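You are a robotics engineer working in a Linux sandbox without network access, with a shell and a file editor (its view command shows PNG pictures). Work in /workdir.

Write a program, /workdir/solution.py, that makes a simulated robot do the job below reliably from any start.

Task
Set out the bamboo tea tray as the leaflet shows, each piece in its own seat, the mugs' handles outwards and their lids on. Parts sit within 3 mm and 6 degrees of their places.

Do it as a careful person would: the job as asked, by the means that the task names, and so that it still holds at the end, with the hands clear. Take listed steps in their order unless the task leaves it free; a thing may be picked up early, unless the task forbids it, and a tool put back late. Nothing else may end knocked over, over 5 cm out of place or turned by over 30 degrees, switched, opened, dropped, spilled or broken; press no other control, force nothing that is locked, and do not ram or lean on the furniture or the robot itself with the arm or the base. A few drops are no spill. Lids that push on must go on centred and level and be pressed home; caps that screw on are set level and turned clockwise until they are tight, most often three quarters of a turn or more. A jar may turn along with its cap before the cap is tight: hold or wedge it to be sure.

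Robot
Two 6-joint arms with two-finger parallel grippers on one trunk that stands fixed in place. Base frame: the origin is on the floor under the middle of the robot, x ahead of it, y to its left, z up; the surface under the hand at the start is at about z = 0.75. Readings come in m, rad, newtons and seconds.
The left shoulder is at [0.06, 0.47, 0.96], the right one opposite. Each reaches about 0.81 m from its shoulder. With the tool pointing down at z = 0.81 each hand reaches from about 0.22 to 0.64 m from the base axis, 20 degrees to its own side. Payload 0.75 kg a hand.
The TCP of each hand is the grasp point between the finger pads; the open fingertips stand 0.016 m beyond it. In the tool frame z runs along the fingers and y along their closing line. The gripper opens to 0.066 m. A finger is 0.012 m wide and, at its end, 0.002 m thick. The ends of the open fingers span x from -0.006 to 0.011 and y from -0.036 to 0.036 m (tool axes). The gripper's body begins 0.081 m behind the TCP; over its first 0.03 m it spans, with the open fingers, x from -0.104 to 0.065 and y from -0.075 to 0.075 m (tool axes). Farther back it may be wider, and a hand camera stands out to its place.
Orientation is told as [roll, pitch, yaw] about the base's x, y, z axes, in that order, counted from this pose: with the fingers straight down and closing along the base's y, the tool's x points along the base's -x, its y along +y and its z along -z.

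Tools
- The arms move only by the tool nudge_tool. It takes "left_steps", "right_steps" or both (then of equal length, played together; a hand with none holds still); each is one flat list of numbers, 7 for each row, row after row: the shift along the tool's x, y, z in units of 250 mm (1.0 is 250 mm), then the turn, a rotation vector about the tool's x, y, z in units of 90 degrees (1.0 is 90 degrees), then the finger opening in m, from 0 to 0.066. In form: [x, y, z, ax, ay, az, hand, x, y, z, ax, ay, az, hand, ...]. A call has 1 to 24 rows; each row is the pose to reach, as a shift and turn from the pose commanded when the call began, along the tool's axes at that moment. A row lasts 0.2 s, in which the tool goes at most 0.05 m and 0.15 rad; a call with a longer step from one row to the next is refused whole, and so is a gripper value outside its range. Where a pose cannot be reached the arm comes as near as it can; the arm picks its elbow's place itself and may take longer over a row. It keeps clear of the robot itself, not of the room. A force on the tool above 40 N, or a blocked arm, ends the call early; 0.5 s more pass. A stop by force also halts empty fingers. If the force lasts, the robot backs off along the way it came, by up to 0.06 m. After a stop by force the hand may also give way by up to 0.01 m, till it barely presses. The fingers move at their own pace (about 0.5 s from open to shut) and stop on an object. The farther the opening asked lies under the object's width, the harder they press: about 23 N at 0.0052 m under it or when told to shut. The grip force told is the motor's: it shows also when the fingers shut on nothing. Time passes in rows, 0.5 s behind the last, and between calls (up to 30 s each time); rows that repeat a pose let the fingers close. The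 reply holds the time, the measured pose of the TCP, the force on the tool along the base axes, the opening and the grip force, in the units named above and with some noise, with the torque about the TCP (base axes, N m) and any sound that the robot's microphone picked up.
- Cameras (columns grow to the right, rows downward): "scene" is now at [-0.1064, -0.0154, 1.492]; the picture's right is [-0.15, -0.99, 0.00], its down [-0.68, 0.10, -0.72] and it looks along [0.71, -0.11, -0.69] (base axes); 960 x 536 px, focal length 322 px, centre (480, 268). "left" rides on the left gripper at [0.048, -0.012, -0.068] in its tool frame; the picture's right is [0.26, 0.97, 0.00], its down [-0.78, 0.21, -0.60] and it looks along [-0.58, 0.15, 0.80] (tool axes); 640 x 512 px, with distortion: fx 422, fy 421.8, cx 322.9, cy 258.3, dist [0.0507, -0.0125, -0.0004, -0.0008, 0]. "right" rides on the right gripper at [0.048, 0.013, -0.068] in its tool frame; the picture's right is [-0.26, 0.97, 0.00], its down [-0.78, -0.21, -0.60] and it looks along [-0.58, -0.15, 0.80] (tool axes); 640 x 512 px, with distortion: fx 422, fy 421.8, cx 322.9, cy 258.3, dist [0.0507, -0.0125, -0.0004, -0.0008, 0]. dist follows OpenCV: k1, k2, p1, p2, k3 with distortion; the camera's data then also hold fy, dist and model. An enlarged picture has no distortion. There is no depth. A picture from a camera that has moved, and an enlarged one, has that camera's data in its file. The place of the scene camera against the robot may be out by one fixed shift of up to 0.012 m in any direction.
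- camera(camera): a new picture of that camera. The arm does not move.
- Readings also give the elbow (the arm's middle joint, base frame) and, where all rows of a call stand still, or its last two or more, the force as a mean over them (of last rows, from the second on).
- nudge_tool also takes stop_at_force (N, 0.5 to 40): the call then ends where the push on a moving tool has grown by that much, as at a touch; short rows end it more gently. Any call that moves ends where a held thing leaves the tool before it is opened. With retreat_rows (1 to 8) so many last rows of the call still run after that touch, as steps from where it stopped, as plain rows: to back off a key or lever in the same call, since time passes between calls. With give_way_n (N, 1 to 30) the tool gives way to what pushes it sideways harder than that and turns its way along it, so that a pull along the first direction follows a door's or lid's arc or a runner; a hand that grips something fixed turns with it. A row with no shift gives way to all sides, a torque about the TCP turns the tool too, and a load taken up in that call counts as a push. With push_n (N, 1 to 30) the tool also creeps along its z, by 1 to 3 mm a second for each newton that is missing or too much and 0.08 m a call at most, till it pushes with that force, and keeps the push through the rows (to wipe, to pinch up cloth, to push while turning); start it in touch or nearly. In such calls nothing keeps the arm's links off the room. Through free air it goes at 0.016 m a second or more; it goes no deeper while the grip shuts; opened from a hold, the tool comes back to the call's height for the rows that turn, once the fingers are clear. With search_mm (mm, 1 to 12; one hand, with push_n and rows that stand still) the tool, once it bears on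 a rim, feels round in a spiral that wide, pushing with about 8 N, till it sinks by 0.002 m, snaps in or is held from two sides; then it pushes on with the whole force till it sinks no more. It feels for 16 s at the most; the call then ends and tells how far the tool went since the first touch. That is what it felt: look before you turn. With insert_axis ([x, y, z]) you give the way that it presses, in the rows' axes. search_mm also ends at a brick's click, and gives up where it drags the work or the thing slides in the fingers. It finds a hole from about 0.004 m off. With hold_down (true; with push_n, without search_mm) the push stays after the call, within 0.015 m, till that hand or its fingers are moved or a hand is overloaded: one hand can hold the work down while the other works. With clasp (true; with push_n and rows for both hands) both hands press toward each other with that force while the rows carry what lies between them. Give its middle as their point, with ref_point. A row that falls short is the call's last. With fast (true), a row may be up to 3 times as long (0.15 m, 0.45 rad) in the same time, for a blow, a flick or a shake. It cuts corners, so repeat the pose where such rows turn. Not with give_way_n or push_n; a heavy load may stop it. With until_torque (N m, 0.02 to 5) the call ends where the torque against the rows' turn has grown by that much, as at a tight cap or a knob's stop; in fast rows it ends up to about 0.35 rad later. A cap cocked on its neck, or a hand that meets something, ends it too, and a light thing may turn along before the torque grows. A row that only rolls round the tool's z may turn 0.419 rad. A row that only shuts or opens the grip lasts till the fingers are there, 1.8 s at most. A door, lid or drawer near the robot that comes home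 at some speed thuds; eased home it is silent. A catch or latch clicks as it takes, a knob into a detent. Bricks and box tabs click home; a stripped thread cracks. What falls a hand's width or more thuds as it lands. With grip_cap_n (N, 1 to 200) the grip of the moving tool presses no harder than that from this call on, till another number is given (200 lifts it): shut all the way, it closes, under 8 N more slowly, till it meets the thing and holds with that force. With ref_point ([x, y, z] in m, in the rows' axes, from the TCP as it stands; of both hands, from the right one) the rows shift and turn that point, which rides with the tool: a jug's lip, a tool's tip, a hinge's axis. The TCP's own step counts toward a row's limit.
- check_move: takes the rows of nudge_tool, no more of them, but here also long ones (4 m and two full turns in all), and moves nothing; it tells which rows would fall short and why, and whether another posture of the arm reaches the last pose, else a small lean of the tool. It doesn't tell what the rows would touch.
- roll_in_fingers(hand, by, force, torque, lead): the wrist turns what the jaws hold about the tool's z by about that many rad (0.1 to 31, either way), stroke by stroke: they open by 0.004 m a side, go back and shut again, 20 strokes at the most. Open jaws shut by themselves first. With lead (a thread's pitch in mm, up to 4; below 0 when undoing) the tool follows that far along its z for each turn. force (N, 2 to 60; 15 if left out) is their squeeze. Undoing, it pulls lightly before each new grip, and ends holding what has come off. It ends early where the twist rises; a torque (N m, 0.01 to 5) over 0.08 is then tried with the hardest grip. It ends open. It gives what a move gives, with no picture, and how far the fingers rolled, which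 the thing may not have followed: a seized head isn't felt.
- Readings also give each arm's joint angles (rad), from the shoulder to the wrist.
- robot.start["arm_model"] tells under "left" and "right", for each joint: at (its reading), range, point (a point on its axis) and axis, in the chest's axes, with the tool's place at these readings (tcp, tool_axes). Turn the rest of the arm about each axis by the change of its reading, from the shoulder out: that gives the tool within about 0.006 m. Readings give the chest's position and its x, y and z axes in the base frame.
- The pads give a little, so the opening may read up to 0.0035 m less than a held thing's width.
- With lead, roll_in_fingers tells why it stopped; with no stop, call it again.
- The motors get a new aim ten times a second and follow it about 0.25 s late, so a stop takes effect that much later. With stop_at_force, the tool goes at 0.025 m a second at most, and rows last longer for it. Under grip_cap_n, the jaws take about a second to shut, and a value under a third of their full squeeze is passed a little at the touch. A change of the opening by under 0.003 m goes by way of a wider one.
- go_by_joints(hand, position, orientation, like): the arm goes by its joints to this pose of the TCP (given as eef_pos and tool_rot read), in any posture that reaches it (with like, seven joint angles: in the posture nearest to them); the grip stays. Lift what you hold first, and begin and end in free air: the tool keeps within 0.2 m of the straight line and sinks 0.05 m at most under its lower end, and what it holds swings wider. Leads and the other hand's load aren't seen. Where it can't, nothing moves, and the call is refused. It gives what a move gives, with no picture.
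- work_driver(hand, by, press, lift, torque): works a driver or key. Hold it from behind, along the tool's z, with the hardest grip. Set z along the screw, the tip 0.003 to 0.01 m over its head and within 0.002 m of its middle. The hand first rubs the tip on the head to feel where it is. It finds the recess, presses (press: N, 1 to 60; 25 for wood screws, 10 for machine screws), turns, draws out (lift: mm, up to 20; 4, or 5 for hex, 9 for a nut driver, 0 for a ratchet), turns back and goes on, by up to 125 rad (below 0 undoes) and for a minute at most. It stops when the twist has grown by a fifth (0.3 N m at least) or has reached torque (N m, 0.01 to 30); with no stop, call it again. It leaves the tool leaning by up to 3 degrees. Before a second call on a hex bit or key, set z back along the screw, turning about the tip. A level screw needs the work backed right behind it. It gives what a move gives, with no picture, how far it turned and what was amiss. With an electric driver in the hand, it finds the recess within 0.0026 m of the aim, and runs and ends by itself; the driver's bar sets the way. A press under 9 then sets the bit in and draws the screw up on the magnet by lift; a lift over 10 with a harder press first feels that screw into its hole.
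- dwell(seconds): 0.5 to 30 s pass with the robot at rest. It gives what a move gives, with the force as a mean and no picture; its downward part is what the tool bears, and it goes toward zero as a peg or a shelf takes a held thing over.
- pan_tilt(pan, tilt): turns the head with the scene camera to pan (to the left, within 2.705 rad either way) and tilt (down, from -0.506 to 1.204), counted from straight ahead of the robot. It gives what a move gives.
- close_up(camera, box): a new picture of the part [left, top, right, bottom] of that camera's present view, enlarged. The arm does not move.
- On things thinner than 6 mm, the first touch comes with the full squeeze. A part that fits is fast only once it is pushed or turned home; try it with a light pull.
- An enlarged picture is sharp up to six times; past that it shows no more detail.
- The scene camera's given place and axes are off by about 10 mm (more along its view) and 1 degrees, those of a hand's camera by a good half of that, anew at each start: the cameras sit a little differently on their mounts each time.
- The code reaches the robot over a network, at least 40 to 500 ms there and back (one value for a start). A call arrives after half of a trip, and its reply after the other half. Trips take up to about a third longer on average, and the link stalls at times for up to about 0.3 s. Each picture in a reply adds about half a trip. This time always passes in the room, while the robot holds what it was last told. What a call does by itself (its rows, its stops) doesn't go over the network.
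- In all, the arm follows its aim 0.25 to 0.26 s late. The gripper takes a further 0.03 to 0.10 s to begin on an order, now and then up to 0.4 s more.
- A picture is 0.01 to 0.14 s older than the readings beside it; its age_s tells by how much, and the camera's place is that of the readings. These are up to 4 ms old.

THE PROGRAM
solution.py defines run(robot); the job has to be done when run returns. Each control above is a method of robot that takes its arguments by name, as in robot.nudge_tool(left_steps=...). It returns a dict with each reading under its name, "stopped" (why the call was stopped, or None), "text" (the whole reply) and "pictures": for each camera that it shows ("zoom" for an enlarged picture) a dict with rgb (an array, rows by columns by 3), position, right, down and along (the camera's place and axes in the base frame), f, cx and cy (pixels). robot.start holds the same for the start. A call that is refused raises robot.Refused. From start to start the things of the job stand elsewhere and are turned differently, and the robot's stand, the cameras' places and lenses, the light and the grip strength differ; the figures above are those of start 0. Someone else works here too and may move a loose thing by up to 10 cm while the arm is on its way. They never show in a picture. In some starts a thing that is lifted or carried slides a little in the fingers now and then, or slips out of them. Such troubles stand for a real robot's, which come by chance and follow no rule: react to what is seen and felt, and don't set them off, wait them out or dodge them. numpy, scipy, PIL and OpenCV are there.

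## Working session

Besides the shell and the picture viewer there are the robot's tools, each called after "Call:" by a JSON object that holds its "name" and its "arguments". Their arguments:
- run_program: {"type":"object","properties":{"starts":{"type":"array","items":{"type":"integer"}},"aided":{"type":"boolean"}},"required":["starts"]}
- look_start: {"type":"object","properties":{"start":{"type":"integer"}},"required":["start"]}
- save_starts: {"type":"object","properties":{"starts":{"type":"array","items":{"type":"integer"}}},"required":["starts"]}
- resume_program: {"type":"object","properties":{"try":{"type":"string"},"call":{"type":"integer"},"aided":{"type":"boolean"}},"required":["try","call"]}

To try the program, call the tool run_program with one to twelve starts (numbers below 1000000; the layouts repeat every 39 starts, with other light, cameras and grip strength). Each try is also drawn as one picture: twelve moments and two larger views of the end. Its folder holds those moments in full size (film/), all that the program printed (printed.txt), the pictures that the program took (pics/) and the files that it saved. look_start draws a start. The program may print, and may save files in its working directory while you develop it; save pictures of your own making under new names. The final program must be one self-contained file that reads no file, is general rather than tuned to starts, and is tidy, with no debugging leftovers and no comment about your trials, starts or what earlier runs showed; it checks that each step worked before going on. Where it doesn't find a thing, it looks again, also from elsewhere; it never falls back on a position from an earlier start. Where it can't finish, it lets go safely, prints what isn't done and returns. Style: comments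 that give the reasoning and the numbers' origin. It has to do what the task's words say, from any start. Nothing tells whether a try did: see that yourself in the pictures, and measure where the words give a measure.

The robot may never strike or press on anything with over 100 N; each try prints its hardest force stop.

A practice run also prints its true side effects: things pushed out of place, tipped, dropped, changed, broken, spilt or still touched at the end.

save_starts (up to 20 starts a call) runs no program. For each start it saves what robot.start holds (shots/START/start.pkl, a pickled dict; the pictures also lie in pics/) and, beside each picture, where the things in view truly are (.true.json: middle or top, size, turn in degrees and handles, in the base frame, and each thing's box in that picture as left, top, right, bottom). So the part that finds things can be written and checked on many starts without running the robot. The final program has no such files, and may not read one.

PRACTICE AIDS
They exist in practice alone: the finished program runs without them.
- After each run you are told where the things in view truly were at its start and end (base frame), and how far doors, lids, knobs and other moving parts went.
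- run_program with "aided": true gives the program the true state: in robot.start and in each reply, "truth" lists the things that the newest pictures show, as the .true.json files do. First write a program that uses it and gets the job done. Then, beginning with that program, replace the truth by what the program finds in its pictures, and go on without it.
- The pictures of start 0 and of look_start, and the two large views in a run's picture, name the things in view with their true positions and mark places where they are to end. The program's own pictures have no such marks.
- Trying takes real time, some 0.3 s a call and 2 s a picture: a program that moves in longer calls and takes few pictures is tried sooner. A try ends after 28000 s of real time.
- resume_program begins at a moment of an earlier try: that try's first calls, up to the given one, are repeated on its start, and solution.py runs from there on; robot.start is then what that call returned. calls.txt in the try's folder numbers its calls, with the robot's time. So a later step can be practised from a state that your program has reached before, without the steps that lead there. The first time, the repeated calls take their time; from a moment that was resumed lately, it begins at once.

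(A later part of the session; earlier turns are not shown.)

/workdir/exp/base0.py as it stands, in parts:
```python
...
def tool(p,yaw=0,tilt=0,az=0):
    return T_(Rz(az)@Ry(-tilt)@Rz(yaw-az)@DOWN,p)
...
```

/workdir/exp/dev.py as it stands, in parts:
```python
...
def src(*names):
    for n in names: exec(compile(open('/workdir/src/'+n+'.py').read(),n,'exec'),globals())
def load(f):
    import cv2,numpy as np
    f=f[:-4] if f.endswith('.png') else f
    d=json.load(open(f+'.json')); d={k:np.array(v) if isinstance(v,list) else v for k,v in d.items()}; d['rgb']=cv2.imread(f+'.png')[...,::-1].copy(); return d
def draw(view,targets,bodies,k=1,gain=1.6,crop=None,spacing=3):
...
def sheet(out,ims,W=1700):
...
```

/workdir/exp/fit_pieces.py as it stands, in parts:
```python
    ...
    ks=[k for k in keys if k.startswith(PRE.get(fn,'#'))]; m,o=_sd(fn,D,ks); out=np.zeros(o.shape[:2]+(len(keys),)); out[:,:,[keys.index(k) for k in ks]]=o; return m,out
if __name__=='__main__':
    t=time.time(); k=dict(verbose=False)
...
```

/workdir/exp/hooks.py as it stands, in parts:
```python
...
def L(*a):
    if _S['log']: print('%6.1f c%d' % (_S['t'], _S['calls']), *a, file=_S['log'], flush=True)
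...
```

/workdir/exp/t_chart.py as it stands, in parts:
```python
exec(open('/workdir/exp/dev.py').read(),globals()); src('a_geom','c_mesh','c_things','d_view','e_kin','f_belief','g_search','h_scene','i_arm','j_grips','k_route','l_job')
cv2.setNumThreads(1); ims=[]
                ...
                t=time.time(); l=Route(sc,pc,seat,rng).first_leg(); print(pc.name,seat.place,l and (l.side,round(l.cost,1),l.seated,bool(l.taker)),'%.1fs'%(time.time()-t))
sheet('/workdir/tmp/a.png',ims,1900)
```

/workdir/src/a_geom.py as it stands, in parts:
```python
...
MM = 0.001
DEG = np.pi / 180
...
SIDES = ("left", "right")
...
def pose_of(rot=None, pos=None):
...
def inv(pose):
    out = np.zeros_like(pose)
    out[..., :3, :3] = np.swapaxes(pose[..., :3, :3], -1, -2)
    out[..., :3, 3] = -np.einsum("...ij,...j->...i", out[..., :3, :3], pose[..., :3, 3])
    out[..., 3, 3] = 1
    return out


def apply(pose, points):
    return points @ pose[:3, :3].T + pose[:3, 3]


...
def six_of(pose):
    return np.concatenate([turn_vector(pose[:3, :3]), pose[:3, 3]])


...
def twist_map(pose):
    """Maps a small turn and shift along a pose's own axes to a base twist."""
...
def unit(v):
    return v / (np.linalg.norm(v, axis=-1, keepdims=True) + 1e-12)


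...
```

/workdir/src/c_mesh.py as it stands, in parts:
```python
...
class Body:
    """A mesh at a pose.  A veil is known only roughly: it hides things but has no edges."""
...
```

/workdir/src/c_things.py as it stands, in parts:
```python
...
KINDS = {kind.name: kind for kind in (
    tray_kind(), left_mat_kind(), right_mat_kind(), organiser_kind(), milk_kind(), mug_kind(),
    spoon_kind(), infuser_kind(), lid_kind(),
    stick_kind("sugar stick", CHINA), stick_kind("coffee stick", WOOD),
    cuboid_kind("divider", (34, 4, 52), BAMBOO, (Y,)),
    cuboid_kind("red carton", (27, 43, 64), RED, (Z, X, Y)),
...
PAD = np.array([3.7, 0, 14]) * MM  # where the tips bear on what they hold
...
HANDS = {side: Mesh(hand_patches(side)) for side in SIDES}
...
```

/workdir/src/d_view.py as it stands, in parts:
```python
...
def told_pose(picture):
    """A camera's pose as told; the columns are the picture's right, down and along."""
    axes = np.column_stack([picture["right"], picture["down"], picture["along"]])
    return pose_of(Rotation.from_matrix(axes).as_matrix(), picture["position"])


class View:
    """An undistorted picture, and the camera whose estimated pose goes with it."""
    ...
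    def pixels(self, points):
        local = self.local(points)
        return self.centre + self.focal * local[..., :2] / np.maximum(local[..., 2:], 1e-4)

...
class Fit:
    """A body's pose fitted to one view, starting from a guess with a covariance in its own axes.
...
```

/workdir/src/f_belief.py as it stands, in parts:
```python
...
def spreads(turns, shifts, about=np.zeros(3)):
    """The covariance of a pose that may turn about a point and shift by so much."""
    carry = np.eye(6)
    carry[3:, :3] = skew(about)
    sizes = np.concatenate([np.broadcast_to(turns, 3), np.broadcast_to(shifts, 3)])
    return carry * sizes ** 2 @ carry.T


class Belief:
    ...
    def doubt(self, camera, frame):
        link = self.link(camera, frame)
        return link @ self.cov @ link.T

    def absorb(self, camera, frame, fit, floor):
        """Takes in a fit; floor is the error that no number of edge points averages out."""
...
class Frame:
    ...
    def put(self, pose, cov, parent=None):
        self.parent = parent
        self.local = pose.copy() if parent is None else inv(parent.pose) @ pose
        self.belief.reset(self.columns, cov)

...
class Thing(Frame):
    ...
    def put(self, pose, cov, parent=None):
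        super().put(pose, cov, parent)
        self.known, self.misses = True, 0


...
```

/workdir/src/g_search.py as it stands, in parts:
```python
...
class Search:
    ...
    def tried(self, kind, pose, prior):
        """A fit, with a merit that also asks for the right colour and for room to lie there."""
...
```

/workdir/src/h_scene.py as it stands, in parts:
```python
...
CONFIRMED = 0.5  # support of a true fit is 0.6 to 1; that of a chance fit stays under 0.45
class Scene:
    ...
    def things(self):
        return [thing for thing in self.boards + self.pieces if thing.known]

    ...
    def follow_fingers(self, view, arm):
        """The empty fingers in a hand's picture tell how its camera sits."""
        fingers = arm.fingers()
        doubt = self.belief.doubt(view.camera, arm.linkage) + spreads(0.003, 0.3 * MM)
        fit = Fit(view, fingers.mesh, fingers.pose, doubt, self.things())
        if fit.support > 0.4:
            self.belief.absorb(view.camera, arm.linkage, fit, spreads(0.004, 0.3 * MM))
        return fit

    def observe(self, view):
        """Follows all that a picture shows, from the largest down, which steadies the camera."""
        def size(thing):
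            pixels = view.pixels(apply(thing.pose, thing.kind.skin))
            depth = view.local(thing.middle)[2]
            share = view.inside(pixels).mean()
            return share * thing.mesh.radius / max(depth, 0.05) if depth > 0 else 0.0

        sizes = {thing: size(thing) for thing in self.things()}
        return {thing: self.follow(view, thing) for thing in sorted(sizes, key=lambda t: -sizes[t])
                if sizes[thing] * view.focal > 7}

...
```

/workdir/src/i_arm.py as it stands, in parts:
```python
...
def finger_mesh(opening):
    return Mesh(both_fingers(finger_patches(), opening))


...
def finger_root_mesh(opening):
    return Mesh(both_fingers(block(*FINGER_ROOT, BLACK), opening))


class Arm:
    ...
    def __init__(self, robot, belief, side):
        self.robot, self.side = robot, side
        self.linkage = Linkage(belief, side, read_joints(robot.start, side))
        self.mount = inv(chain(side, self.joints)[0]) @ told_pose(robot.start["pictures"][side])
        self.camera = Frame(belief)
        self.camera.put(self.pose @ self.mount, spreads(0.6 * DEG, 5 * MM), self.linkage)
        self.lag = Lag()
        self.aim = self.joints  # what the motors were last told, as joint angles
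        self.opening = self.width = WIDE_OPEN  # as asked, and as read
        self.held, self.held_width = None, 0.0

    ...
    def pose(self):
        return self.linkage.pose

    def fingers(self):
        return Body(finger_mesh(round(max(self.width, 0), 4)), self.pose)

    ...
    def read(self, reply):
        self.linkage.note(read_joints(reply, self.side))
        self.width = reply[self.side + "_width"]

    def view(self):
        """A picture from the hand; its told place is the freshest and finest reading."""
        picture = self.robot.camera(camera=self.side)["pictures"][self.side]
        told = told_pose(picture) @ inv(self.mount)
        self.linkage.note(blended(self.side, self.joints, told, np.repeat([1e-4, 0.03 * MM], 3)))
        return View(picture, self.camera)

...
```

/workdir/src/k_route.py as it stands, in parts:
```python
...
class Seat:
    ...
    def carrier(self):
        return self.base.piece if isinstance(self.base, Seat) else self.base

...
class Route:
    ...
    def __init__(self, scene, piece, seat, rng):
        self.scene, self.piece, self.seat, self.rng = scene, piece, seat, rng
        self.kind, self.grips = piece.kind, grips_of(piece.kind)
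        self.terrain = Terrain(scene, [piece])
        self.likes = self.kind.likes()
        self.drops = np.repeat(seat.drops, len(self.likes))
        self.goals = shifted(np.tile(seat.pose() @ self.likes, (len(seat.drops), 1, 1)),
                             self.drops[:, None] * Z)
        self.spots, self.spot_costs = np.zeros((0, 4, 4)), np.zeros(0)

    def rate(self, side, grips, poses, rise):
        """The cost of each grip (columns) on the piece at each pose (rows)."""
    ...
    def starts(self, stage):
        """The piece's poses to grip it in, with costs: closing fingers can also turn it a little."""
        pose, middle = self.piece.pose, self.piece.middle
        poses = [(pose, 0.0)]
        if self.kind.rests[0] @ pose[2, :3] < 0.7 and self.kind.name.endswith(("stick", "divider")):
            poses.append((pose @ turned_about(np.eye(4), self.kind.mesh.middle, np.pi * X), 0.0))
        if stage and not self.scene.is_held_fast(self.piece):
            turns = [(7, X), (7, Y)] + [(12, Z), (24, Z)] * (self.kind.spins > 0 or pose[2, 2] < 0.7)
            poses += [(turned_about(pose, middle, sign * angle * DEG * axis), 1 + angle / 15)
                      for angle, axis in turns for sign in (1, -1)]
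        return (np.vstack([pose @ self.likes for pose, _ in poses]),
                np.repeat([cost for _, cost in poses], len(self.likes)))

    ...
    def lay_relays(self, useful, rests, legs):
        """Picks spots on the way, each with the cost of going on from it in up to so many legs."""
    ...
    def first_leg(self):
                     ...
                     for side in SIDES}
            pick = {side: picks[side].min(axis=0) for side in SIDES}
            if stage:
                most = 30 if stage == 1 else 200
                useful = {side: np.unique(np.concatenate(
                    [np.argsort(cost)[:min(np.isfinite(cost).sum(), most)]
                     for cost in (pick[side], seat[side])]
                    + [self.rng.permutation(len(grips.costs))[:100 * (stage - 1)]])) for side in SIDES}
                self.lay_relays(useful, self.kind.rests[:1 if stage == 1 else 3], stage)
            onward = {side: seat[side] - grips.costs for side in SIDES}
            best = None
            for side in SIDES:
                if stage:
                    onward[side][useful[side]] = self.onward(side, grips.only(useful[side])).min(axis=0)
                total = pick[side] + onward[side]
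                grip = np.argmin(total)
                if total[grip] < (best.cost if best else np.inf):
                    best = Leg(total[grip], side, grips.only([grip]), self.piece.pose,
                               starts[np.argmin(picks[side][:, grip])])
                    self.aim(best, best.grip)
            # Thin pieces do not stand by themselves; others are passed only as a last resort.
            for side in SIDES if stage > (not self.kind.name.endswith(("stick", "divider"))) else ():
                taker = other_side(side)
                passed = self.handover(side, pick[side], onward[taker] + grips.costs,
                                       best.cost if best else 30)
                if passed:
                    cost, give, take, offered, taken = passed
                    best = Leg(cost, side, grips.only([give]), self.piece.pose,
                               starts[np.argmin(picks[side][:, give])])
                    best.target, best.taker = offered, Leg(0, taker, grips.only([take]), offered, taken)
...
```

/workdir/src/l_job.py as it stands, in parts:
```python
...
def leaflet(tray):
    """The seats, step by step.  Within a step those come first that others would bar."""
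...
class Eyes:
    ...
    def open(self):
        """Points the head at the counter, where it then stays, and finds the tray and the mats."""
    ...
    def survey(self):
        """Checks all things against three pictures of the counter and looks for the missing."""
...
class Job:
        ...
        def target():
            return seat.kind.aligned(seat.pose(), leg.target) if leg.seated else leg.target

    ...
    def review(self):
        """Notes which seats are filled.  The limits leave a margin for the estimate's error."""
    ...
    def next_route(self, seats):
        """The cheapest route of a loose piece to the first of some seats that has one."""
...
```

```bash
cd /workdir && cut -c1-210 runs/008_start0/log.txt | grep -v found | head -60; for s in 1 2 3 4 5 6 7; do echo == $s; grep -E "SURVEY|offsets|REFUSED|TROUBLE|Trace|END" runs/008_start$s/log.txt | cut -c1-200; done
```

```text
   5.5 c8   see 6_zoom tra:0.97
   5.5 c8   see 7_zoom tra:0.97
   5.5 c8   see 8_zoom tra:0.98
   5.5 c8   see 6_zoom tra:0.97 lefmat:0.63 rigmat:0.69
   5.5 c8   see 7_zoom lefmat:0.68 tra:0.97
   5.5 c8   see 8_zoom rigmat:0.73 tra:0.98
   5.5 c9 SURVEY missing [] cpu 16
  30.1 c10    move l pace 30.0 miss [-1.7  0.7 -1.5] dq [ 0.2 -3.9 11.9 -3.9 -5.4  1.5] F [ 3.7 -4.1 -0.8] w 66.0
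  30.1 c11   fingers 0.61 [29.7 -2.  51.3 -3.7 -1.5 -8.8]
  30.1 c11   see 11_left tra:0.81 rigmat:0.92 lefmat:0.55 org:0.85 grecar:0.87 redcar:0.89 lid:0.68 mug:0.96
  33.4 c12    move l pace 30.0 miss [-0.4 -0.2 -4.5] dq [-2.3  8.9 -0.7  4.  -1.1 -1.8] F [-7.2  9.  -3.4] w 66.0
  33.4 c13   fingers 0.58 [ 3.2 -0.8  7.4 -0.1  0.1  0.1]
  33.4 c13   see 13_left tra:0.89 rigmat:0.97 lid:0.58 redcar:0.91 org:0.91 grecar:0.92 div:0.91 div:0.76
  37.2 c14    move l pace 30.0 miss [ 0.5  0.7 -1.2] dq [ 0.6  1.4  1.3  2.2 -1.8 -1.6] F [-6.3  4.5 -2.5] w 66.0
  37.2 c15   fingers 0.65 [ 6.   1.2  5.   0.   0.  -0.1]
  37.2 c15   see 15_left tra:0.81 lefmat:0.52 mug:0.96 redcar:0.92
  40.9 c16    move l pace 30.0 miss [ 0.7 -1.2  2.5] dq [-2.3 -1.8 -5.9  0.2  4.5 -3.5] F [ 6.2 -1.2  1.5] w 66.0
  40.9 c17   fingers 0.63 [ 3.9  0.5  3.2 -0.   0.  -0.1]
  40.9 c17   see 17_left lefmat:0.74 tra:0.84 mug:0.97 spo:0.74 spo:0.99 mug:0.99 redcar:1.00
  44.6 c18    move l pace 30.0 miss [-0.2  0.9  0.3] dq [ 2.7 -1.4  0.4 -1.1  1.7  1.8] F [-0.3  0.3 -3.1] w 66.0
  44.6 c19   fingers 0.63 [ 4.4 -1.4  2.  -0.   0.1 -0. ]
  44.6 c19   see 19_left lefmat:0.81 tra:0.87 spo:0.83 mug:0.96 spo:0.57 inf:0.77 lid:0.65 mug:0.86
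  49.2 c20    move l pace 30.0 miss [ 0.2 -0.3  0.3] dq [-3.3 -1.5  0.   1.4 -2.  -3.2] F [ 3.4 -0.6  2. ] w 66.0
  55.6 c22    move r pace 30.0 miss [0.8 0.  0.7] dq [-0.4  1.5 -5.  -1.4  2.4  2.1] F [8.2 8.  1.1] w 65.8
  55.6 c23   fingers 0.46 [ -4.7  10.1 -25.3   7.7  -3.7  -0.7]
  55.6 c23   see 23_right tra:0.96 lefmat:0.77 mug:0.85 rigmat:0.09! lid:0.03!
  60.6 c24    move r pace 30.0 miss [0.3 0.6 1.1] dq [ 0.3  1.3 -5.9  0.2  3.1 -2.4] F [-4.1 -6.4 -2.9] w 65.8
  60.6 c25   fingers 0.38 [-5.5  1.1 -1.8  0.2  0.  -0.4]
  60.6 c25   see 25_right tra:0.96 lefmat:0.93 mug:0.82 spo:0.57 spo:0.89 lid:0.79
  65.1 c26    move r pace 30.0 miss [-0.7  0.8  0.5] dq [ 1.3 -2.5  3.1  1.5 -2.4  1.4] F [9.6 7.8 2.8] w 65.8
  65.1 c27   fingers 0.47 [ 0.9  3.8  3.8  0.3  0.1 -0.4]
  65.1 c27   see 27_right tra:0.96 redcar:0.88 grecar:0.97 rigmat:0.51 lefmat:0.74 mug:0.78 org:0.72
  69.0 c28    move r pace 30.0 miss [ 1.3 -0.4  0.5] dq [-0.6  2.8 -6.6 -2.9  3.3 -1.4] F [6.9 3.9 0.9] w 65.8
  69.0 c29   fingers 0.42 [-2.6 -0.2 -0.7  0.   0.2 -0.2]
  69.0 c29   see 29_right rigmat:0.80 org:0.93 grecar:0.95 div:0.79 div:0.71 tra:0.79 mil:0.72 mil:0.82
  74.0 c30    move r pace 30.0 miss [-2.1 -0.   1. ] dq [  1.8 -10.2   9.9  -0.2  -4.    6.2] F [ 1.5  0.2 -1.4] w 65.8
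  74.0 c31   fingers 0.42 [-1.4 -0.4  3.3  0.   0.1 -0.1]
  74.0 c31   see 31_right rigmat:0.87 tra:0.85 org:0.88 cofsti:0.74 sugsti:0.89 cofsti:0.86 sugsti:0.87 grecar:0.89 div:0.93 div:0.44! mil:0.86 mil:0.96 redcar:0.66
  74.0 c31 left offsets [ 1.3 -1.2  0.1 -0.7  1.   5.1] give [ 0.   2.1 -4.3  1.5  1.   0.5] mount [ -5.3  48.7 -26.5  -1.6  -8.2   5.1]
  74.0 c31 right offsets [-1.1  1.4  0.1  3.1 -0.6 -0.5] give [ 0.  -0.9 -4.5 -1.1  2.1  0. ] mount [ -6.1 -13.1  14.8   6.7   4.6   5. ]
  74.0 c31 END cpu 25
== 1
   5.0 c9 SURVEY missing [] cpu 8
  62.4 c32 left offsets [ 0.3  0.2 -0.4  0.1  2.   2.8] give [ 0.  -0.5 -0.6  0.9  0.4  0.2] mount [-10.5   7.8   1.3  -1.3   3.9   5.1]
  62.4 c32 right offsets [ 0.  -2.2 -1.   1.5  3.3 -4.5] give [ 0.   3.3 -9.5  8.   0.5  0.7] mount [  2.2 -25.8  21.5   7.7 -12.3   1.5]
  62.4 c32 END cpu 18
== 2
   5.8 c9 SURVEY missing [] cpu 10
  71.1 c31 left offsets [ 0.9 -0.5  0.2 -1.8 -0.7  2.7] give [0.  0.  2.7 0.7 0.2 0.2] mount [-10.6   1.9  -2.4   0.9   1.3  -5.9]
  71.1 c31 right offsets [ 0.2  0.  -0.1  0.5  1.6 -3.5] give [ 0.   0.4 -4.9  1.1 -0.1  0.3] mount [  2.4 -13.7  12.7   5.4   1.8   5.5]
  71.1 c31 END cpu 19
== 3
   5.3 c9 SURVEY missing [] cpu 14
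  74.5 c32 left offsets [-2.5 -1.2  0.1  4.4  1.8 -5.2] give [ 0.   1.4 -1.3  3.4 -1.1  0. ] mount [ -4.2 -18.8  26.3   8.4  -4.5  -4.1]
  74.5 c32 right offsets [ 0.8 -0.4  0.5 -2.5 -0.6  3. ] give [ 0.   1.5 -2.4 -0.5 -0.8  0.1] mount [-14.1  -6.2  12.    3.1  -1.    0.1]
  74.5 c32 END cpu 22
== 4
   5.3 c9 SURVEY missing [] cpu 12
  74.6 c32 left offsets [ 2.6  0.2 -0.2 -8.1 -0.6 -0.4] give [ 0.  -0.6 -3.4 -0.4  0.2  0.2] mount [10.6  7.2 -2.  -6.6  0.7  6.2]
  74.6 c32 right offsets [-0.2 -0.7 -0.2 -0.7  0.3  3.9] give [ 0.   1.  -2.5  4.3  0.1  0.2] mount [  4.2  18.9 -26.2  -0.1  -2.8   4.9]
  74.6 c32 END cpu 20
== 5
   5.1 c9 SURVEY missing [] cpu 18
  79.5 c34 left offsets [-0.9  0.1  0.1 -0.   0.7 -5.3] give [ 0.  -0.1 -2.6  0.1  0.2  0.2] mount [-1.6  7.  -2.5  1.2  1.4  1.6]
  79.5 c34 right offsets [-0.6  0.2 -0.1 -0.8  0.   5.6] give [ 0.   0.  -2.1 -1.8 -0.9 -0.2] mount [  2.3 -23.2  19.4  -1.   -0.3  -0.6]
  79.5 c34 END cpu 28
== 6
   5.4 c9 SURVEY missing [] cpu 17
  88.8 c36 left offsets [-0.2 -1.1 -0.1  0.3  1.7  3.4] give [ 0.   2.4 -6.1  6.   0.8  0.5] mount [ -9.3  35.1 -21.2  -0.2  -7.2   4.5]
  88.8 c36 right offsets [-1.  -0.6  0.1  1.8 -0.7 -1.8] give [ 0.   0.7 -1.4  1.5 -1.2  0.1] mount [-7.1 -3.8  7.9  2.3  3.5  7.2]
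  88.8 c36 END cpu 25
== 7
   5.2 c9 SURVEY missing [] cpu 13
  68.6 c31 left offsets [-0.2  0.1  0.1 -1.9 -2.4 -0. ] give [ 0.  -0.8  3.9 -0.7 -0.1 -0.5] mount [  7.8 -23.1   8.3   5.7   0.4   4.3]
  68.6 c31 right offsets [ 0.7 -1.1  0.5 -2.1  0.8 -4.1] give [ 0.   1.9  1.6  0.6 -0.2 -0.1] mount [-10.9  -1.1   2.7   3.5  -3.3   1.4]
  68.6 c31 END cpu 21
```

```bash
cd /workdir && ls runs/008_start0/pics | head -30 | tr '\n' ' '; cat runs/008_start0/calls.txt | head -14 | cut -c1-150; cat > exp/ov.py <<'EOF'
# ov.py run k crop tag tag ... : overlays of the estimate on the program's pictures -> tmp/a.png   (tag = call number)
exec(open('/workdir/exp/dev.py').read(),globals()); src('a_geom','c_mesh','c_things','d_view','e_kin','f_belief','g_search','h_scene','i_arm')
def looks(run):
    out={}
    with open('/workdir/runs/%s/looks.pkl'%run,'rb') as f:
        while True:
            try: d=pickle.load(f)
            except Exception: return out
            out[int(d['tag'].split('_')[0])]=d
def picfile(run,n):
    calls=[l for l in open('/workdir/runs/%s/calls.txt'%run)]
    g=glob.glob('/workdir/runs/%s/pics/%03d_*.png'%(run,n)); return g[0]
class Cam:
    def __init__(s,p): s.pose=p
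def scene_of(run,d):
    v=View(load(picfile(run,int(d['tag'].split('_')[0]))),Cam(d['cam']))
    B=[]
    for n,k,p in d['things']:
        if k: b=Body(KINDS[n].mesh,p); B.append((n,b))
    F=[Body(finger_mesh(round(max(w,0),4)),p) for s,p,w,pl in d['arms']]
    V=[Body(HANDS[s],p,True) for s,p,w,pl in d['arms']]+[Body(finger_root_mesh(round(w,3)),p,True) for s,p,w,pl in d['arms']]
    return v,B,F,V
if __name__=='__main__':
    run,k,crop=sys.argv[1],float(sys.argv[2]),sys.argv[3]; L=looks(run); ims=[]
    for t in sys.argv[4:]:
        raw=t.endswith('r'); d=L[int(t.rstrip('r'))]; v,B,F,V=scene_of(run,d); bs=[b for n,b in B]
        im=draw(v,[] if raw else bs+F,bs+F+V,k,spacing=4)
        if crop!='0':
            w,h=map(int,crop.split('x')); c=v.size/2
            if 'zoom' not in d['tag']: c=v.pixels(apply([p for s,p,_,_ in d['arms'] if s in d['tag']][0],PAD))
            a=np.clip(c-[w/2,h/2],0,v.size-[w,h]); a=(a*k).astype(int); im=im[a[1]:a[1]+int(h*k),a[0]:a[0]+int(w*k)].copy()
        cv2.putText(im,d['tag'],(4,14),0,0.5,(0,255,255)); ims.append(im)
    sheet('/workdir/tmp/a.png',ims,1930)
EOF
python3 exp/ov.py 008_start0 1.5 0 19 31
```

```text
000_left.json 000_left.png 000_right.json 000_right.png 000_scene.json 000_scene.png 005_scene.json 005_scene.png 006_zoom.json 006_zoom.png 007_zoom.json 007_zoom.png 008_zoom.json 008_zoom.png 009_zoom.json 009_zoom.png 010_scene.json 010_scene.png 013_left.json 013_left.png 015_left.json 015_left.png 018_left.json 018_left.png 020_left.json 020_left.png 023_left.json 023_left.png 029_right.json 029_right.png 1 2.2 s go_by_joints
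2 4.2 s go_by_joints
3 5.5 s pan_tilt
4 5.7 s camera
5 6.8 s close_up
6 8.1 s close_up
7 8.4 s close_up
8 8.7 s close_up
9 24.4 s camera
10 30.1 s nudge_tool
11 30.3 s camera
12 33.4 s nudge_tool
13 33.6 s camera
14 37.2 s nudge_toolTraceback (most recent call last):
  File "/workdir/exp/ov.py", line 26, in <module>
    raw=t.endswith('r'); d=L[int(t.rstrip('r'))]; v,B,F,V=scene_of(run,d); bs=[b for n,b in B]
                                                          ~~~~~~~~^^^^^^^
  File "/workdir/exp/ov.py", line 16, in scene_of
    v=View(load(picfile(run,int(d['tag'].split('_')[0]))),Cam(d['cam']))
                ~~~~~~~^^^^^^^^^^^^^^^^^^^^^^^^^^^^^^^^^
  File "/workdir/exp/ov.py", line 12, in picfile
    g=glob.glob('/workdir/runs/%s/pics/%03d_*.png'%(run,n)); return g[0]
                                                                    ~^^^
IndexError: list index out of range
```

View /workdir/tmp/a.png

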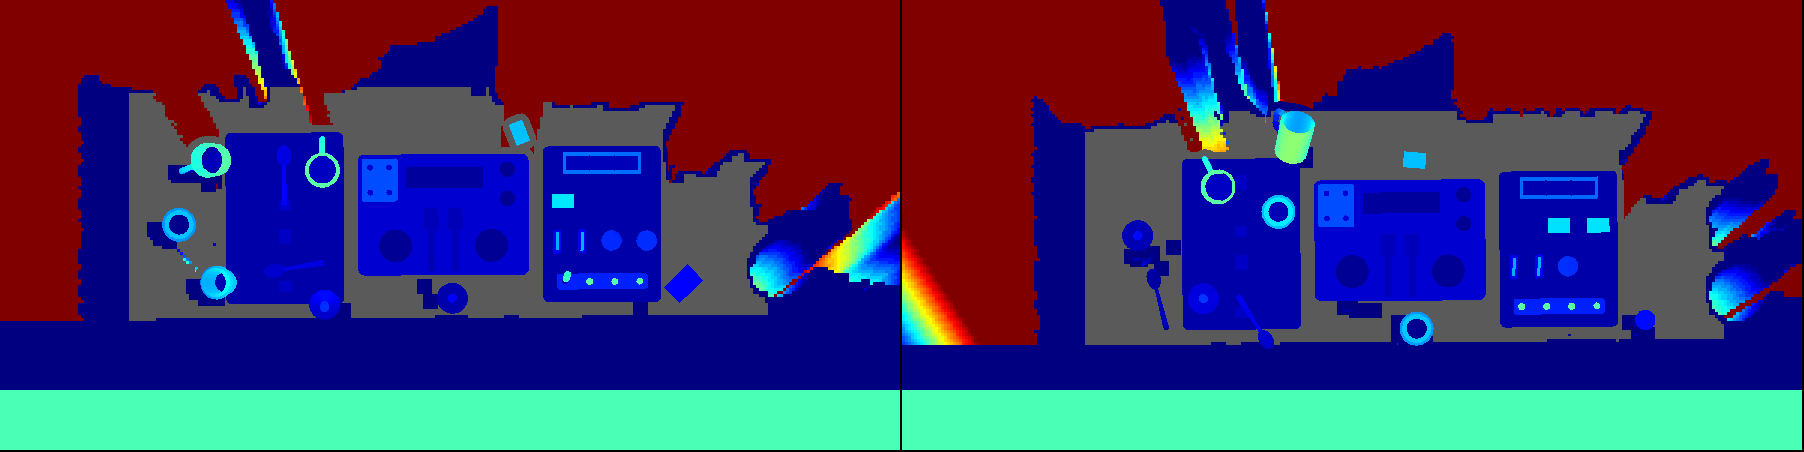

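```bash
cd /workdir && python3 - <<'EOF'
import re
s=open('exp/ov.py').read()
s=s.replace("""    calls=[l for l in open('/workdir/runs/%s/calls.txt'%run)]
    g=glob.glob('/workdir/runs/%s/pics/%03d_*.png'%(run,n)); return g[0]""","""    calls=[int(l.split()[0]) for l in open('/workdir/runs/%s/calls.txt'%run) if l.split()[-1] in ('camera','close_up')]
    g=sorted([f for f in glob.glob('/workdir/runs/%s/pics/*.png'%run) if '/000_' not in f],key=lambda f:int(os.path.basename(f).split('_')[0]))
    assert len(g)==len(calls),(len(g),len(calls)); return g[calls.index(n)]""")
open('exp/ov.py','w').write(s)
EOF
python3 exp/ov.py 008_start0 1.5 0 19 31
```

```text
(no output)
```

View /workdir/tmp/a.png

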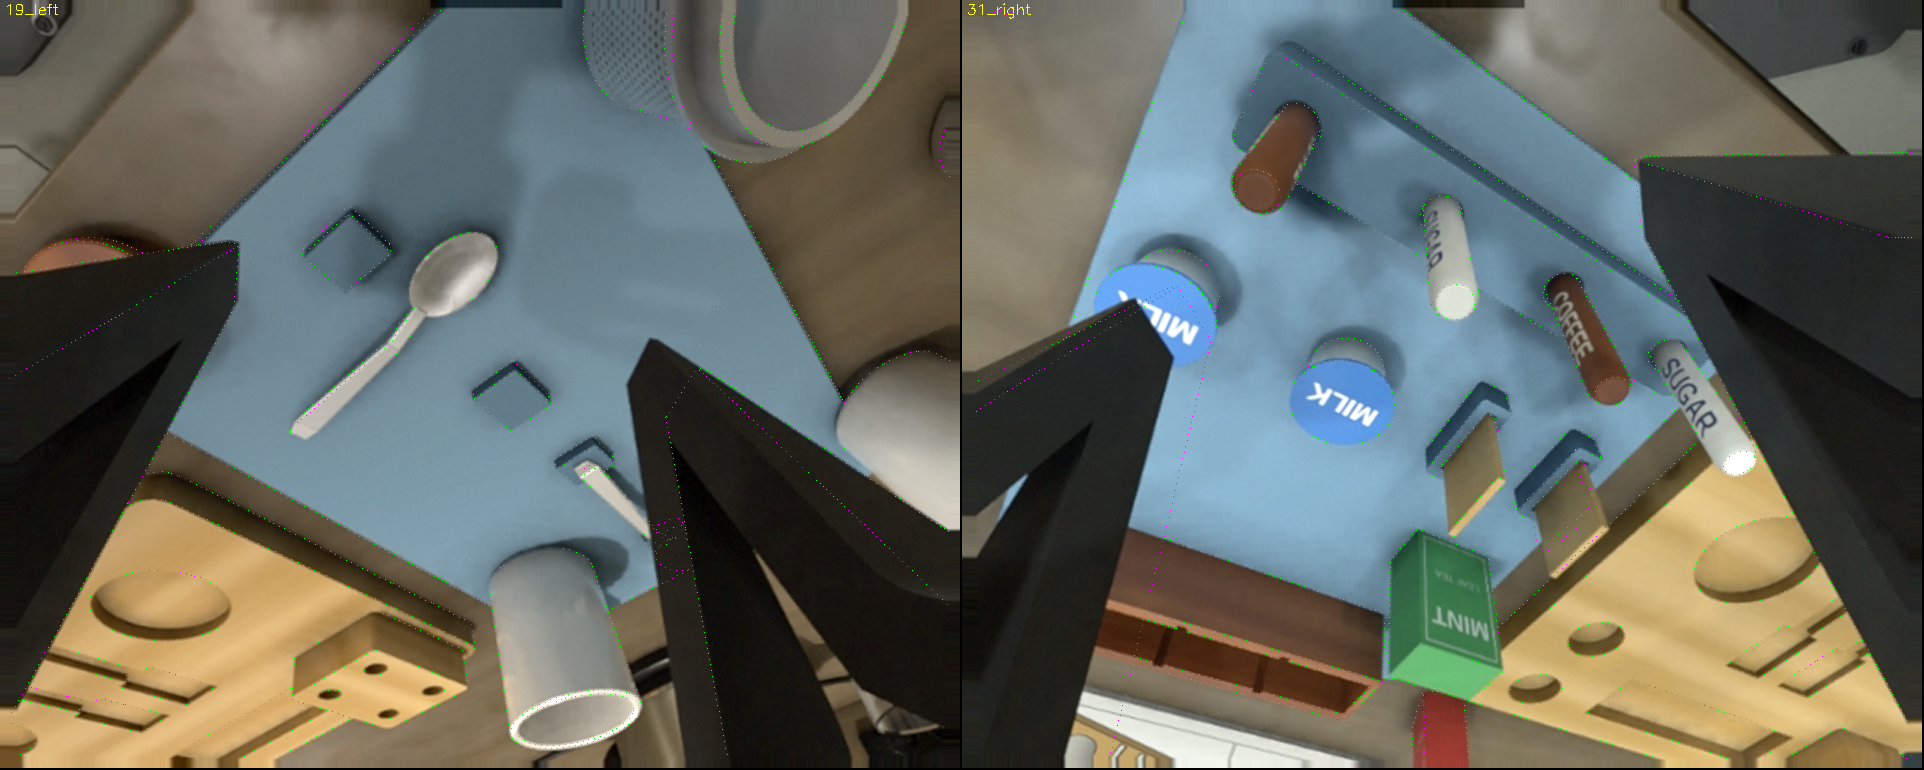

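```bash
cd /workdir && cat > exp/t_fing.py <<'EOF'
import sys; a=sys.argv; __name__='x'; exec(open('/workdir/exp/ov.py').read(),globals()); cv2.setNumThreads(1)
np.set_printoptions(precision=1,suppress=True,linewidth=200)
for run in a[1:]:
    L=looks(run)
    for side in SIDES:
        nominal=None
        for n,d in L.items():
            if side not in d['tag']: continue
            pic=load(picfile(run,n)); 
            if nominal is None:
                cam={'left':([0.048,-0.012,-0.068],[0.26,0.97,0],[-0.78,0.21,-0.6],[-0.58,0.15,0.8]),'right':([0.048,0.013,-0.068],[-0.26,0.97,0],[-0.78,-0.21,-0.6],[-0.58,-0.15,0.8])}[side]
                nominal=pose_of(Rotation.from_matrix(np.column_stack(cam[1:])).as_matrix(),cam[0])
            v=View(pic,Cam(told_pose(pic))); tool=v.pose@inv(nominal); mesh=finger_mesh(0.066)
            link=np.linalg.solve(twist_map(np.eye(4)),twist_map(nominal)); doubt=link@spreads(0.6*DEG,5*MM)@link.T
            sight=unit(PAD-nominal[:3,3]); t=time.time()
            fits=[Fit(v,mesh,tool@pose_of(pos=k*4*MM*sight),doubt,[]) for k in (-3,-2,-1,0,1,2,3)]
            f=max(fits,key=lambda f:f.support)
            print(run[-2:],side[0],n,np.array([100*f.support for f in fits]).astype(int),six_of(inv(tool)@f.pose)*1e3,'%.1fs'%(time.time()-t))
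EOF
OMP_NUM_THREADS=1 python3 exp/t_fing.py 008_start{0,1,3,6}
```

```text
t0 l 11 [59 61 60 60 69 67 69] [ 9.9 -2.4 -1.6 -7.8 -4.3  3.5] 0.4s
t0 l 13 [60 61 52 71 71 71 71] [ -5.3 -11.1  -4.5  -8.5  -3.8   5.1] 0.4s
t0 l 15 [61 64 64 66 64 65 66] [11.7  0.4 -0.4 -7.8 -4.2  3.4] 0.4s
t0 l 17 [58 63 63 63 63 68 67] [10.5  0.9 -0.7 -7.7 -4.2  3.2] 0.3s
t0 l 19 [58 63 63 63 76 73 75] [11.2  0.5 -0.4 -7.8 -4.2  3.4] 0.5s
t0 r 23 [78 65 45 45 43 33 25] [ -0.4   2.  -13.   11.1  -4.2 -10.5] 0.4s
t0 r 25 [75 76 44 44 39 38 28] [ -1.8   3.6 -14.4  11.1  -4.2 -10.6] 0.4s
t0 r 27 [79 79 45 52 46 31 28] [ -0.9   0.8 -13.   11.1  -4.2 -10.5] 0.4s
t0 r 29 [81 81 80 41 47 30 30] [ -1.    2.8 -13.7  11.1  -4.2 -10.5] 0.5s
t0 r 31 [82 82 82 42 45 39 25] [ -0.5   0.8 -13.1  11.1  -4.2 -10.4] 0.4s
t1 l 11 [62 59 72 75 75 36 33] [13.4  4.7  1.5  6.6 -0.8 -1.3] 0.4s
t1 l 13 [86 86 86 86 85 44 30] [13.6  5.3  2.1  6.6 -0.8 -1.4] 0.4s
t1 l 15 [68 70 73 73 71 45 36] [13.1  3.2  1.4  6.6 -0.8 -1.2] 0.4s
t1 l 17 [70 81 82 82 83 44 30] [12.5  3.8  1.7  6.6 -0.8 -1.2] 0.3s
t1 l 19 [46 64 65 69 23 17 28] [12.7  3.7  1.7  6.6 -0.8 -1.3] 0.4s
t1 r 24 [23 60 39 69 68 69 60] [-0.  -9.9 18.5 -4.8 -3.3  4.1] 0.4s
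t1 r 26 [37 55 35 57 71 71 61] [-1.  -9.5 18.  -4.7 -3.3  4.1] 0.4s
t1 r 28 [35 63 63 66 66 63 43] [ 0.3 -9.5 18.3 -4.7 -3.3  4. ] 0.4s
t1 r 30 [40 60 59 51 68 68 65] [-2.2 -7.8 16.9 -4.7 -3.3  4. ] 0.4s
t1 r 32 [64 61 61 68 67 68 50] [-1.4 -9.2 17.7 -4.7 -3.3  4. ] 0.4s
t3 l 11 [61 61 62 61 61 69 66] [ 13.1  -0.5   1.7 -10.6  -1.7   8.1] 0.4s
t3 l 13 [48 54 68 64 64 77 76] [ 12.8  -1.4   0.9 -10.7  -1.7   8.3] 0.5s
t3 l 15 [63 62 63 65 66 67 67] [ 14.1  -0.1   1.9 -10.6  -1.7   8.1] 0.4s
t3 l 17 [62 60 60 64 65 71 71] [ 12.2  -0.5   0.6 -10.6  -1.8   8.2] 0.4s
t3 l 19 [31 48 44 43 48 62 66] [  9.4  -4.1  -0.3 -10.7  -1.8   8.2] 0.4s
t3 r 24 [63 64 72 73 72 50 44] [ -4.9  14.4 -11.1   1.9  -2.3  -1.3] 0.4s
t3 r 26 [70 69 76 75 74 44 34] [ -5.8  15.3 -11.9   1.9  -2.3  -1.3] 0.5s
t3 r 28 [63 65 64 72 73 73 25] [ -5.6  12.3 -10.7   1.9  -2.3  -1.2] 0.5s
t3 r 30 [68 67 76 76 76 52 43] [ -5.7  15.8 -11.5   1.9  -2.3  -1.3] 0.3s
t3 r 32 [72 73 71 79 79 50 39] [ -5.   14.9 -11.4   1.9  -2.3  -1.3] 0.4s
t6 l 11 [60 61 58 60 52 65 65] [  9.7   2.8 -10.8  -6.7  -4.1   4.4] 0.4s
t6 l 13 [63 62 63 74 74 73 73] [ 10.8   4.  -10.5  -6.7  -4.1   4.5] 0.5s
t6 l 15 [61 61 62 69 67 67 69] [ 10.8   3.7 -10.5  -6.7  -4.1   4.4] 0.4s
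t6 l 17 [59 61 61 63 72 74 74] [  9.5   3.1 -10.8  -6.7  -4.1   4.4] 0.4s
t6 l 20 [51 59 75 74 74 74 74] [ 10.1   4.3 -11.1  -6.7  -4.1   4.4] 0.5s
t6 r 25 [52 54 82 81 36 35 32] [-6.3  3.5 -7.1  7.5  0.5 -4.3] 0.4s
t6 r 29 [83 84 84 84 44 37 36] [-4.7  2.2 -7.5  7.5  0.5 -4.3] 0.4s
t6 r 32 [48 76 78 78 28 31 25] [-5.6  2.4 -6.8  7.5  0.5 -4.3] 0.5s
t6 r 34 [87 87 86 87 51 29 35] [-6.1  2.8 -7.9  7.5  0.5 -4.3] 0.4s
t6 r 36 [80 79 80 80 80 32 31] [-6.   2.6 -7.7  7.5  0.5 -4.3] 0.5s
```

```bash
cd /workdir && python3 - <<'EOF'
s=open('src/h_scene.py').read()
old=s[s.index("        fit = Fit(view, fingers.mesh, fingers.pose, doubt, self.things())"):s.index("    def observe(self, view):")]
new='''        # From a wrong distance only one finger would be matched, so several are tried.
        sight = unit(PAD - arm.mount[:3, 3])
        count = int(2.5 * np.sqrt(sight @ doubt[3:, 3:] @ sight) / (4 * MM))
        fit = max((Fit(view, fingers.mesh, fingers.pose @ pose_of(pos=k * 4 * MM * sight), doubt,
                       self.things()) for k in range(-count, count + 1)), key=lambda fit: fit.support)
        if fit.support > CONFIRMED:
            self.belief.absorb(view.camera, arm.linkage, fit, spreads(0.004, 0.3 * MM))
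        return fit

'''
s=s.replace(old,new); open('src/h_scene.py','w').write(s)
s=open('src/i_arm.py').read()
s=s.replace("spreads(0.6 * DEG, 5 * MM), self.linkage)","spreads(0.6 * DEG, [4 * MM, 4 * MM, 8 * MM]),\n                        self.linkage)"); open('src/i_arm.py','w').write(s)
EOF
cat > exp/t_plan.py <<'EOF'
# t_plan.py run... : plays the whole job on the surveyed scene, by teleporting, and prints the routes
exec(open('/workdir/exp/dev.py').read(),globals()); src(*sorted(f[:-3] for f in os.listdir('/workdir/src') if f.endswith('.py')))
cv2.setNumThreads(1); np.set_printoptions(precision=0,suppress=True,linewidth=200)
def tilt(T): return np.degrees(np.arccos(np.clip(-T[2,2],-1,1)))
def legtext(l): return '%s%.1f w%.0f %.0f>%.0f%s'%(l.side[0].upper(),l.cost,l.width*1e3,tilt(l.gripped@l.grip),tilt(l.target@l.grip),(' H '+legtext(l.taker)) if l.taker else (' d%.0f'%(l.drop*1e3) if l.drop else '') if l.seated else ' relay')
def scene_from(run):
    d=pickle.load(open('/workdir/runs/%s/survey.pkl'%run,'rb'))
    f='/workdir/runs/%s/calibrated.pkl'%run
    c=pickle.load(open(f,'rb')) if os.path.exists(f) else d
    sc=Scene(); sc.home=d['home']; sc.clutter,sc.open_ground=(np.kron(x,np.ones((3,3),x.dtype)) for x in (d['clutter'],d['ground']))
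    for t,(n,k,p) in zip(sc.boards+sc.pieces,d['things']):
        if k: t.put(p,np.eye(6)*1e-8)
    return sc
def job_from(run):
    job=Job.__new__(Job); job.scene=sc=scene_from(run); job.steps=leaflet(sc.tray); job.seats=[s for st in job.steps for s in st]; job.rng=np.random.default_rng(0); return job
if __name__=='__main__':
  for run in sys.argv[1:]:
    job=job_from(run); sc=job.scene; out=[]; t0=time.time(); dead=set(); print('==',run,sc.home[:2]*1e3)
    for k in range(60):
        job.review()
        seats=next(filter(None,[[s for s in st if not s.piece and s.carrier() and s not in dead] for st in job.steps]),None)
        if not seats: break
        f=job.next_route(seats)
        if not f:
            out.append('NONE '+str([s.kind.name for s in seats])); dead|=set(seats); continue
        r,l=f; out.append(r.piece.name[:3]+':'+legtext(l)); l=l.taker or l
        r.piece.put(l.target,np.eye(6)*1e-8,r.seat.carrier() if l.seated else None)
    print(' | '.join(out),'%.0fs'%(time.time()-t0))
EOF
python3 - <<'EOF'
s=open('/workdir/src/k_route.py').read()
s=s.replace("""        self.spots, self.spot_costs = np.zeros((0, 4, 4)), np.zeros(0)
""","""        self.spots, self.spot_costs = np.zeros((0, 4, 4)), np.zeros(0)
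        self.slim = self.kind.name.endswith(("stick", "divider"))  # it does not stand by itself
""")
s=s.replace("""self.kind.name.endswith(("stick", "divider")):
            poses""","""self.slim:
            poses""")
s=s.replace("""                self.lay_relays(useful, self.kind.rests[:1 if stage == 1 else 3], stage)""","""                if not self.slim:
                    self.lay_relays(useful, self.kind.rests[:1 if stage == 1 else 3], stage)""")
s=s.replace("""if stage > (not self.kind.name.endswith(("stick", "divider"))) else ():""","""if stage > (not self.slim) else ():""")
open('/workdir/src/k_route.py','w').write(s)
EOF
(OMP_NUM_THREADS=1 python3 exp/t_plan.py 008_start{0,1,2,3} > tmp/p1.txt 2>&1 & OMP_NUM_THREADS=1 python3 exp/t_plan.py 008_start{4,5,6,7} > tmp/p2.txt 2>&1; wait); cat tmp/p1.txt tmp/p2.txt
```

```text
== 008_start0 [547.  13.]
Traceback (most recent call last):
  File "/workdir/exp/t_plan.py", line 23, in <module>
    f=job.next_route(seats)
  File "l_job", line 341, in next_route
  File "k_route", line 202, in first_leg
  File "k_route", line 85, in starts
TypeError: can't multiply sequence by non-int of type 'numpy.bool'
== 008_start4 [ 493. -104.]
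org:R0.5 w42 20>20 | cof:R0.8 w12 40>40 | cof:R2.0 w12 60>60 | sug:R0.5 w12 30>30 | sug:R1.0 w12 40>40 | div:R0.4 w4 21>20 | div:R0.2 w4 12>10 | mil:R0.2 w39 20>20 | mil:R0.0 w39 0>0 | yel:R0.5 w27 30>30 | gre:R0.5 w27 10>10 | NONE ['red carton'] | spo:L2.8 w6 1>0 relay | spo:R0.3 w6 0>0 | spo:L5.7 w5 10>10 relay | spo:R0.3 w6 0>0 | mug:L2.5 w4 9>0 relay | mug:R0.0 w4 0>0 | mug:L0.9 w4 10>10 | inf:R1.4 w56 40>40 | inf:L0.2 w56 7>20 | lid:R0.3 w16 18>20 | lid:L0.2 w16 1>20 30s
== 008_start5 [587.  84.]
Traceback (most recent call last):
  File "/workdir/exp/t_plan.py", line 23, in <module>
    f=job.next_route(seats)
  File "l_job", line 341, in next_route
  File "k_route", line 202, in first_leg
  File "k_route", line 85, in starts
TypeError: can't multiply sequence by non-int of type 'numpy.bool'
```

```bash
cd /workdir && sed -i 's/\[(12, Z), (24, Z)\] \* (self.kind.spins > 0 or pose\[2, 2\] < 0.7)/[(12, Z), (24, Z)] * bool(self.kind.spins or pose[2, 2] < 0.7)/' src/k_route.py; (OMP_NUM_THREADS=1 python3 exp/t_plan.py 008_start{0,1,2,3} > tmp/p1.txt 2>&1 & OMP_NUM_THREADS=1 python3 exp/t_plan.py 008_start{5,6,7} > tmp/p2.txt 2>&1; wait); cat tmp/p1.txt tmp/p2.txt
```

```text
== 008_start0 [547.  13.]
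org:R5.3 w4 50>50 | cof:R5.1 w12 20>40 H L0.0 w12 30>50 | cof:R5.1 w12 20>40 H L0.0 w12 30>50 | sug:R5.1 w12 15>40 H L0.0 w12 30>50 | sug:R5.1 w12 50>40 H L0.0 w12 30>20 | div:R6.2 w4 21>40 H L0.0 w4 30>50 d8 | mil:R0.7 w39 30>30 | mil:R0.3 w39 20>20 | NONE ['divider'] | gre:R2.1 w43 50>50 | NONE ['red carton', 'yellow carton'] | mug:L3.6 w4 5>10 relay | mug:R0.1 w4 0>0 | mug:L0.2 w4 10>10 | NONE ['spoon', 'spoon'] | inf:L1.1 w56 21>40 | inf:L0.1 w56 0>0 | lid:R0.2 w16 10>10 | lid:L0.1 w16 20>0 36s
== 008_start1 [437. -95.]
org:R0.2 w42 10>10 | cof:R0.5 w12 30>30 | cof:R1.1 w12 40>40 | sug:R0.4 w12 20>20 | sug:R0.8 w12 40>40 | div:R0.2 w4 12>10 | div:R0.2 w4 11>10 | mil:R0.3 w39 0>0 | mil:R0.0 w39 1>0 | red:R0.3 w27 20>20 | yel:R0.2 w27 10>10 | NONE ['green carton'] | spo:L2.8 w6 1>0 relay | spo:R0.3 w6 0>0 | spo:L3.9 w5 10>10 relay | spo:R0.4 w6 0>0 | mug:L6.4 w4 17>20 relay | mug:R0.0 w4 0>0 | NONE ['mug'] | inf:R0.5 w56 30>30 | lid:R0.1 w16 1>0 19s
== 008_start2 [433. -38.]
org:R0.3 w42 20>20 | cof:R0.9 w12 40>40 | cof:R2.3 w12 60>60 d8 | sug:R0.7 w12 30>30 | sug:R1.2 w12 40>40 d8 | div:R0.5 w4 31>30 | div:R0.2 w4 11>10 | mil:R0.5 w39 20>20 | mil:R0.2 w39 21>20 | red:R0.7 w27 30>30 | yel:R0.3 w27 20>20 | NONE ['green carton'] | spo:L0.4 w6 2>0 | spo:L3.5 w6 20>20 relay | spo:R0.4 w6 0>0 | mug:L2.5 w4 0>0 relay | mug:R0.0 w4 0>0 | mug:L1.1 w4 10>10 | inf:L0.7 w56 30>30 | inf:L0.0 w56 0>0 | lid:L0.6 w16 30>30 | lid:L0.0 w16 0>0 11s
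== 008_start3 [478. -94.]
org:R0.5 w42 10>10 | cof:R0.8 w12 40>40 | cof:R1.7 w12 60>60 | sug:R0.5 w12 30>30 | sug:R1.0 w12 40>40 | div:R0.3 w4 21>20 | div:R0.2 w4 12>10 | mil:R0.5 w39 30>30 | mil:R0.0 w39 1>0 | yel:R1.2 w43 20>20 d15 | gre:R1.3 w43 20>20 d22 | NONE ['red carton'] | spo:R0.7 w6 2>0 | spo:L3.1 w6 2>0 relay | spo:R0.3 w6 0>0 | mug:L2.7 w4 10>10 relay | mug:R0.0 w4 0>0 | mug:L0.2 w4 10>10 | inf:R1.4 w56 40>40 | inf:L0.2 w56 10>10 | lid:L1.2 w16 38>50 | lid:L0.1 w16 10>10 20s
== 008_start5 [587.  84.]
org:R10.0 w4 31>40 H L0.0 w4 38>40 | cof:R5.1 w12 20>40 H L0.0 w12 30>50 | cof:R5.1 w12 20>40 H L0.0 w12 30>50 | sug:L1.3 w12 50>50 | sug:R5.1 w12 50>40 H L0.0 w12 30>20 | div:R5.9 w4 19>40 H L0.0 w4 30>50 | mil:R0.8 w39 18>40 | NONE ['divider', 'milk'] | red:R4.7 w43 10>10 relay | red:L1.9 w43 40>40 d22 | yel:R5.0 w27 1>0 relay | yel:L2.4 w43 50>50 d22 | NONE ['green carton'] | spo:L1.2 w5 34>10 | mug:L1.9 w4 20>20 | mug:L1.7 w4 20>20 | NONE ['spoon'] | inf:L0.5 w56 30>30 | inf:L0.0 w56 0>0 | lid:L0.4 w16 15>30 | lid:L0.0 w16 0>0 30s
== 008_start6 [498.  93.]
org:R8.2 w4 40>20 H L0.0 w4 50>30 | cof:L1.8 w12 50>50 | cof:R5.2 w12 20>40 H L0.0 w12 30>50 | sug:L0.7 w12 30>30 | sug:R5.1 w12 50>40 H L0.0 w12 30>20 | div:R5.7 w4 31>40 H L0.0 w4 30>40 | div:R5.8 w4 21>40 H L0.0 w4 30>50 | mil:R0.5 w39 30>30 | mil:R0.3 w39 21>20 | red:R3.2 w27 0>0 relay | red:L0.6 w27 20>20 | yel:R4.1 w27 1>0 relay | yel:L1.6 w43 30>30 d22 | gre:L2.5 w43 40>40 d22 | spo:L0.4 w6 5>0 | mug:L0.1 w4 0>0 | mug:L0.0 w4 0>0 | NONE ['spoon'] | inf:L0.3 w56 20>20 | inf:L0.0 w56 0>0 | lid:L0.2 w16 10>10 | lid:L0.0 w16 0>0 19s
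== 008_start7 [520.   1.]
org:R8.5 w4 30>40 H L0.0 w4 38>40 | cof:R5.1 w12 20>40 H L0.0 w12 30>50 | cof:R5.1 w12 20>40 H L0.0 w12 30>50 | sug:R2.1 w12 60>60 d8 | sug:R5.1 w12 50>40 H L0.0 w12 30>20 | div:R5.8 w4 21>40 H L0.0 w4 30>50 | div:R1.4 w4 38>40 | mil:R0.3 w39 20>20 | mil:R0.1 w39 10>10 | red:L1.9 w43 40>40 d22 | yel:R5.9 w27 20>20 relay | yel:R3.1 w43 60>60 d22 | gre:R1.9 w43 41>40 d22 | spo:L1.0 w5 10>10 | spo:L4.7 w6 19>20 relay | spo:R0.9 w5 10>10 | mug:L2.6 w4 0>0 relay | mug:R0.0 w4 0>0 | mug:L0.4 w4 9>10 | inf:L1.3 w56 40>40 | inf:L0.0 w56 0>0 | lid:L0.8 w16 40>40 | lid:L0.0 w16 0>0 14s
```

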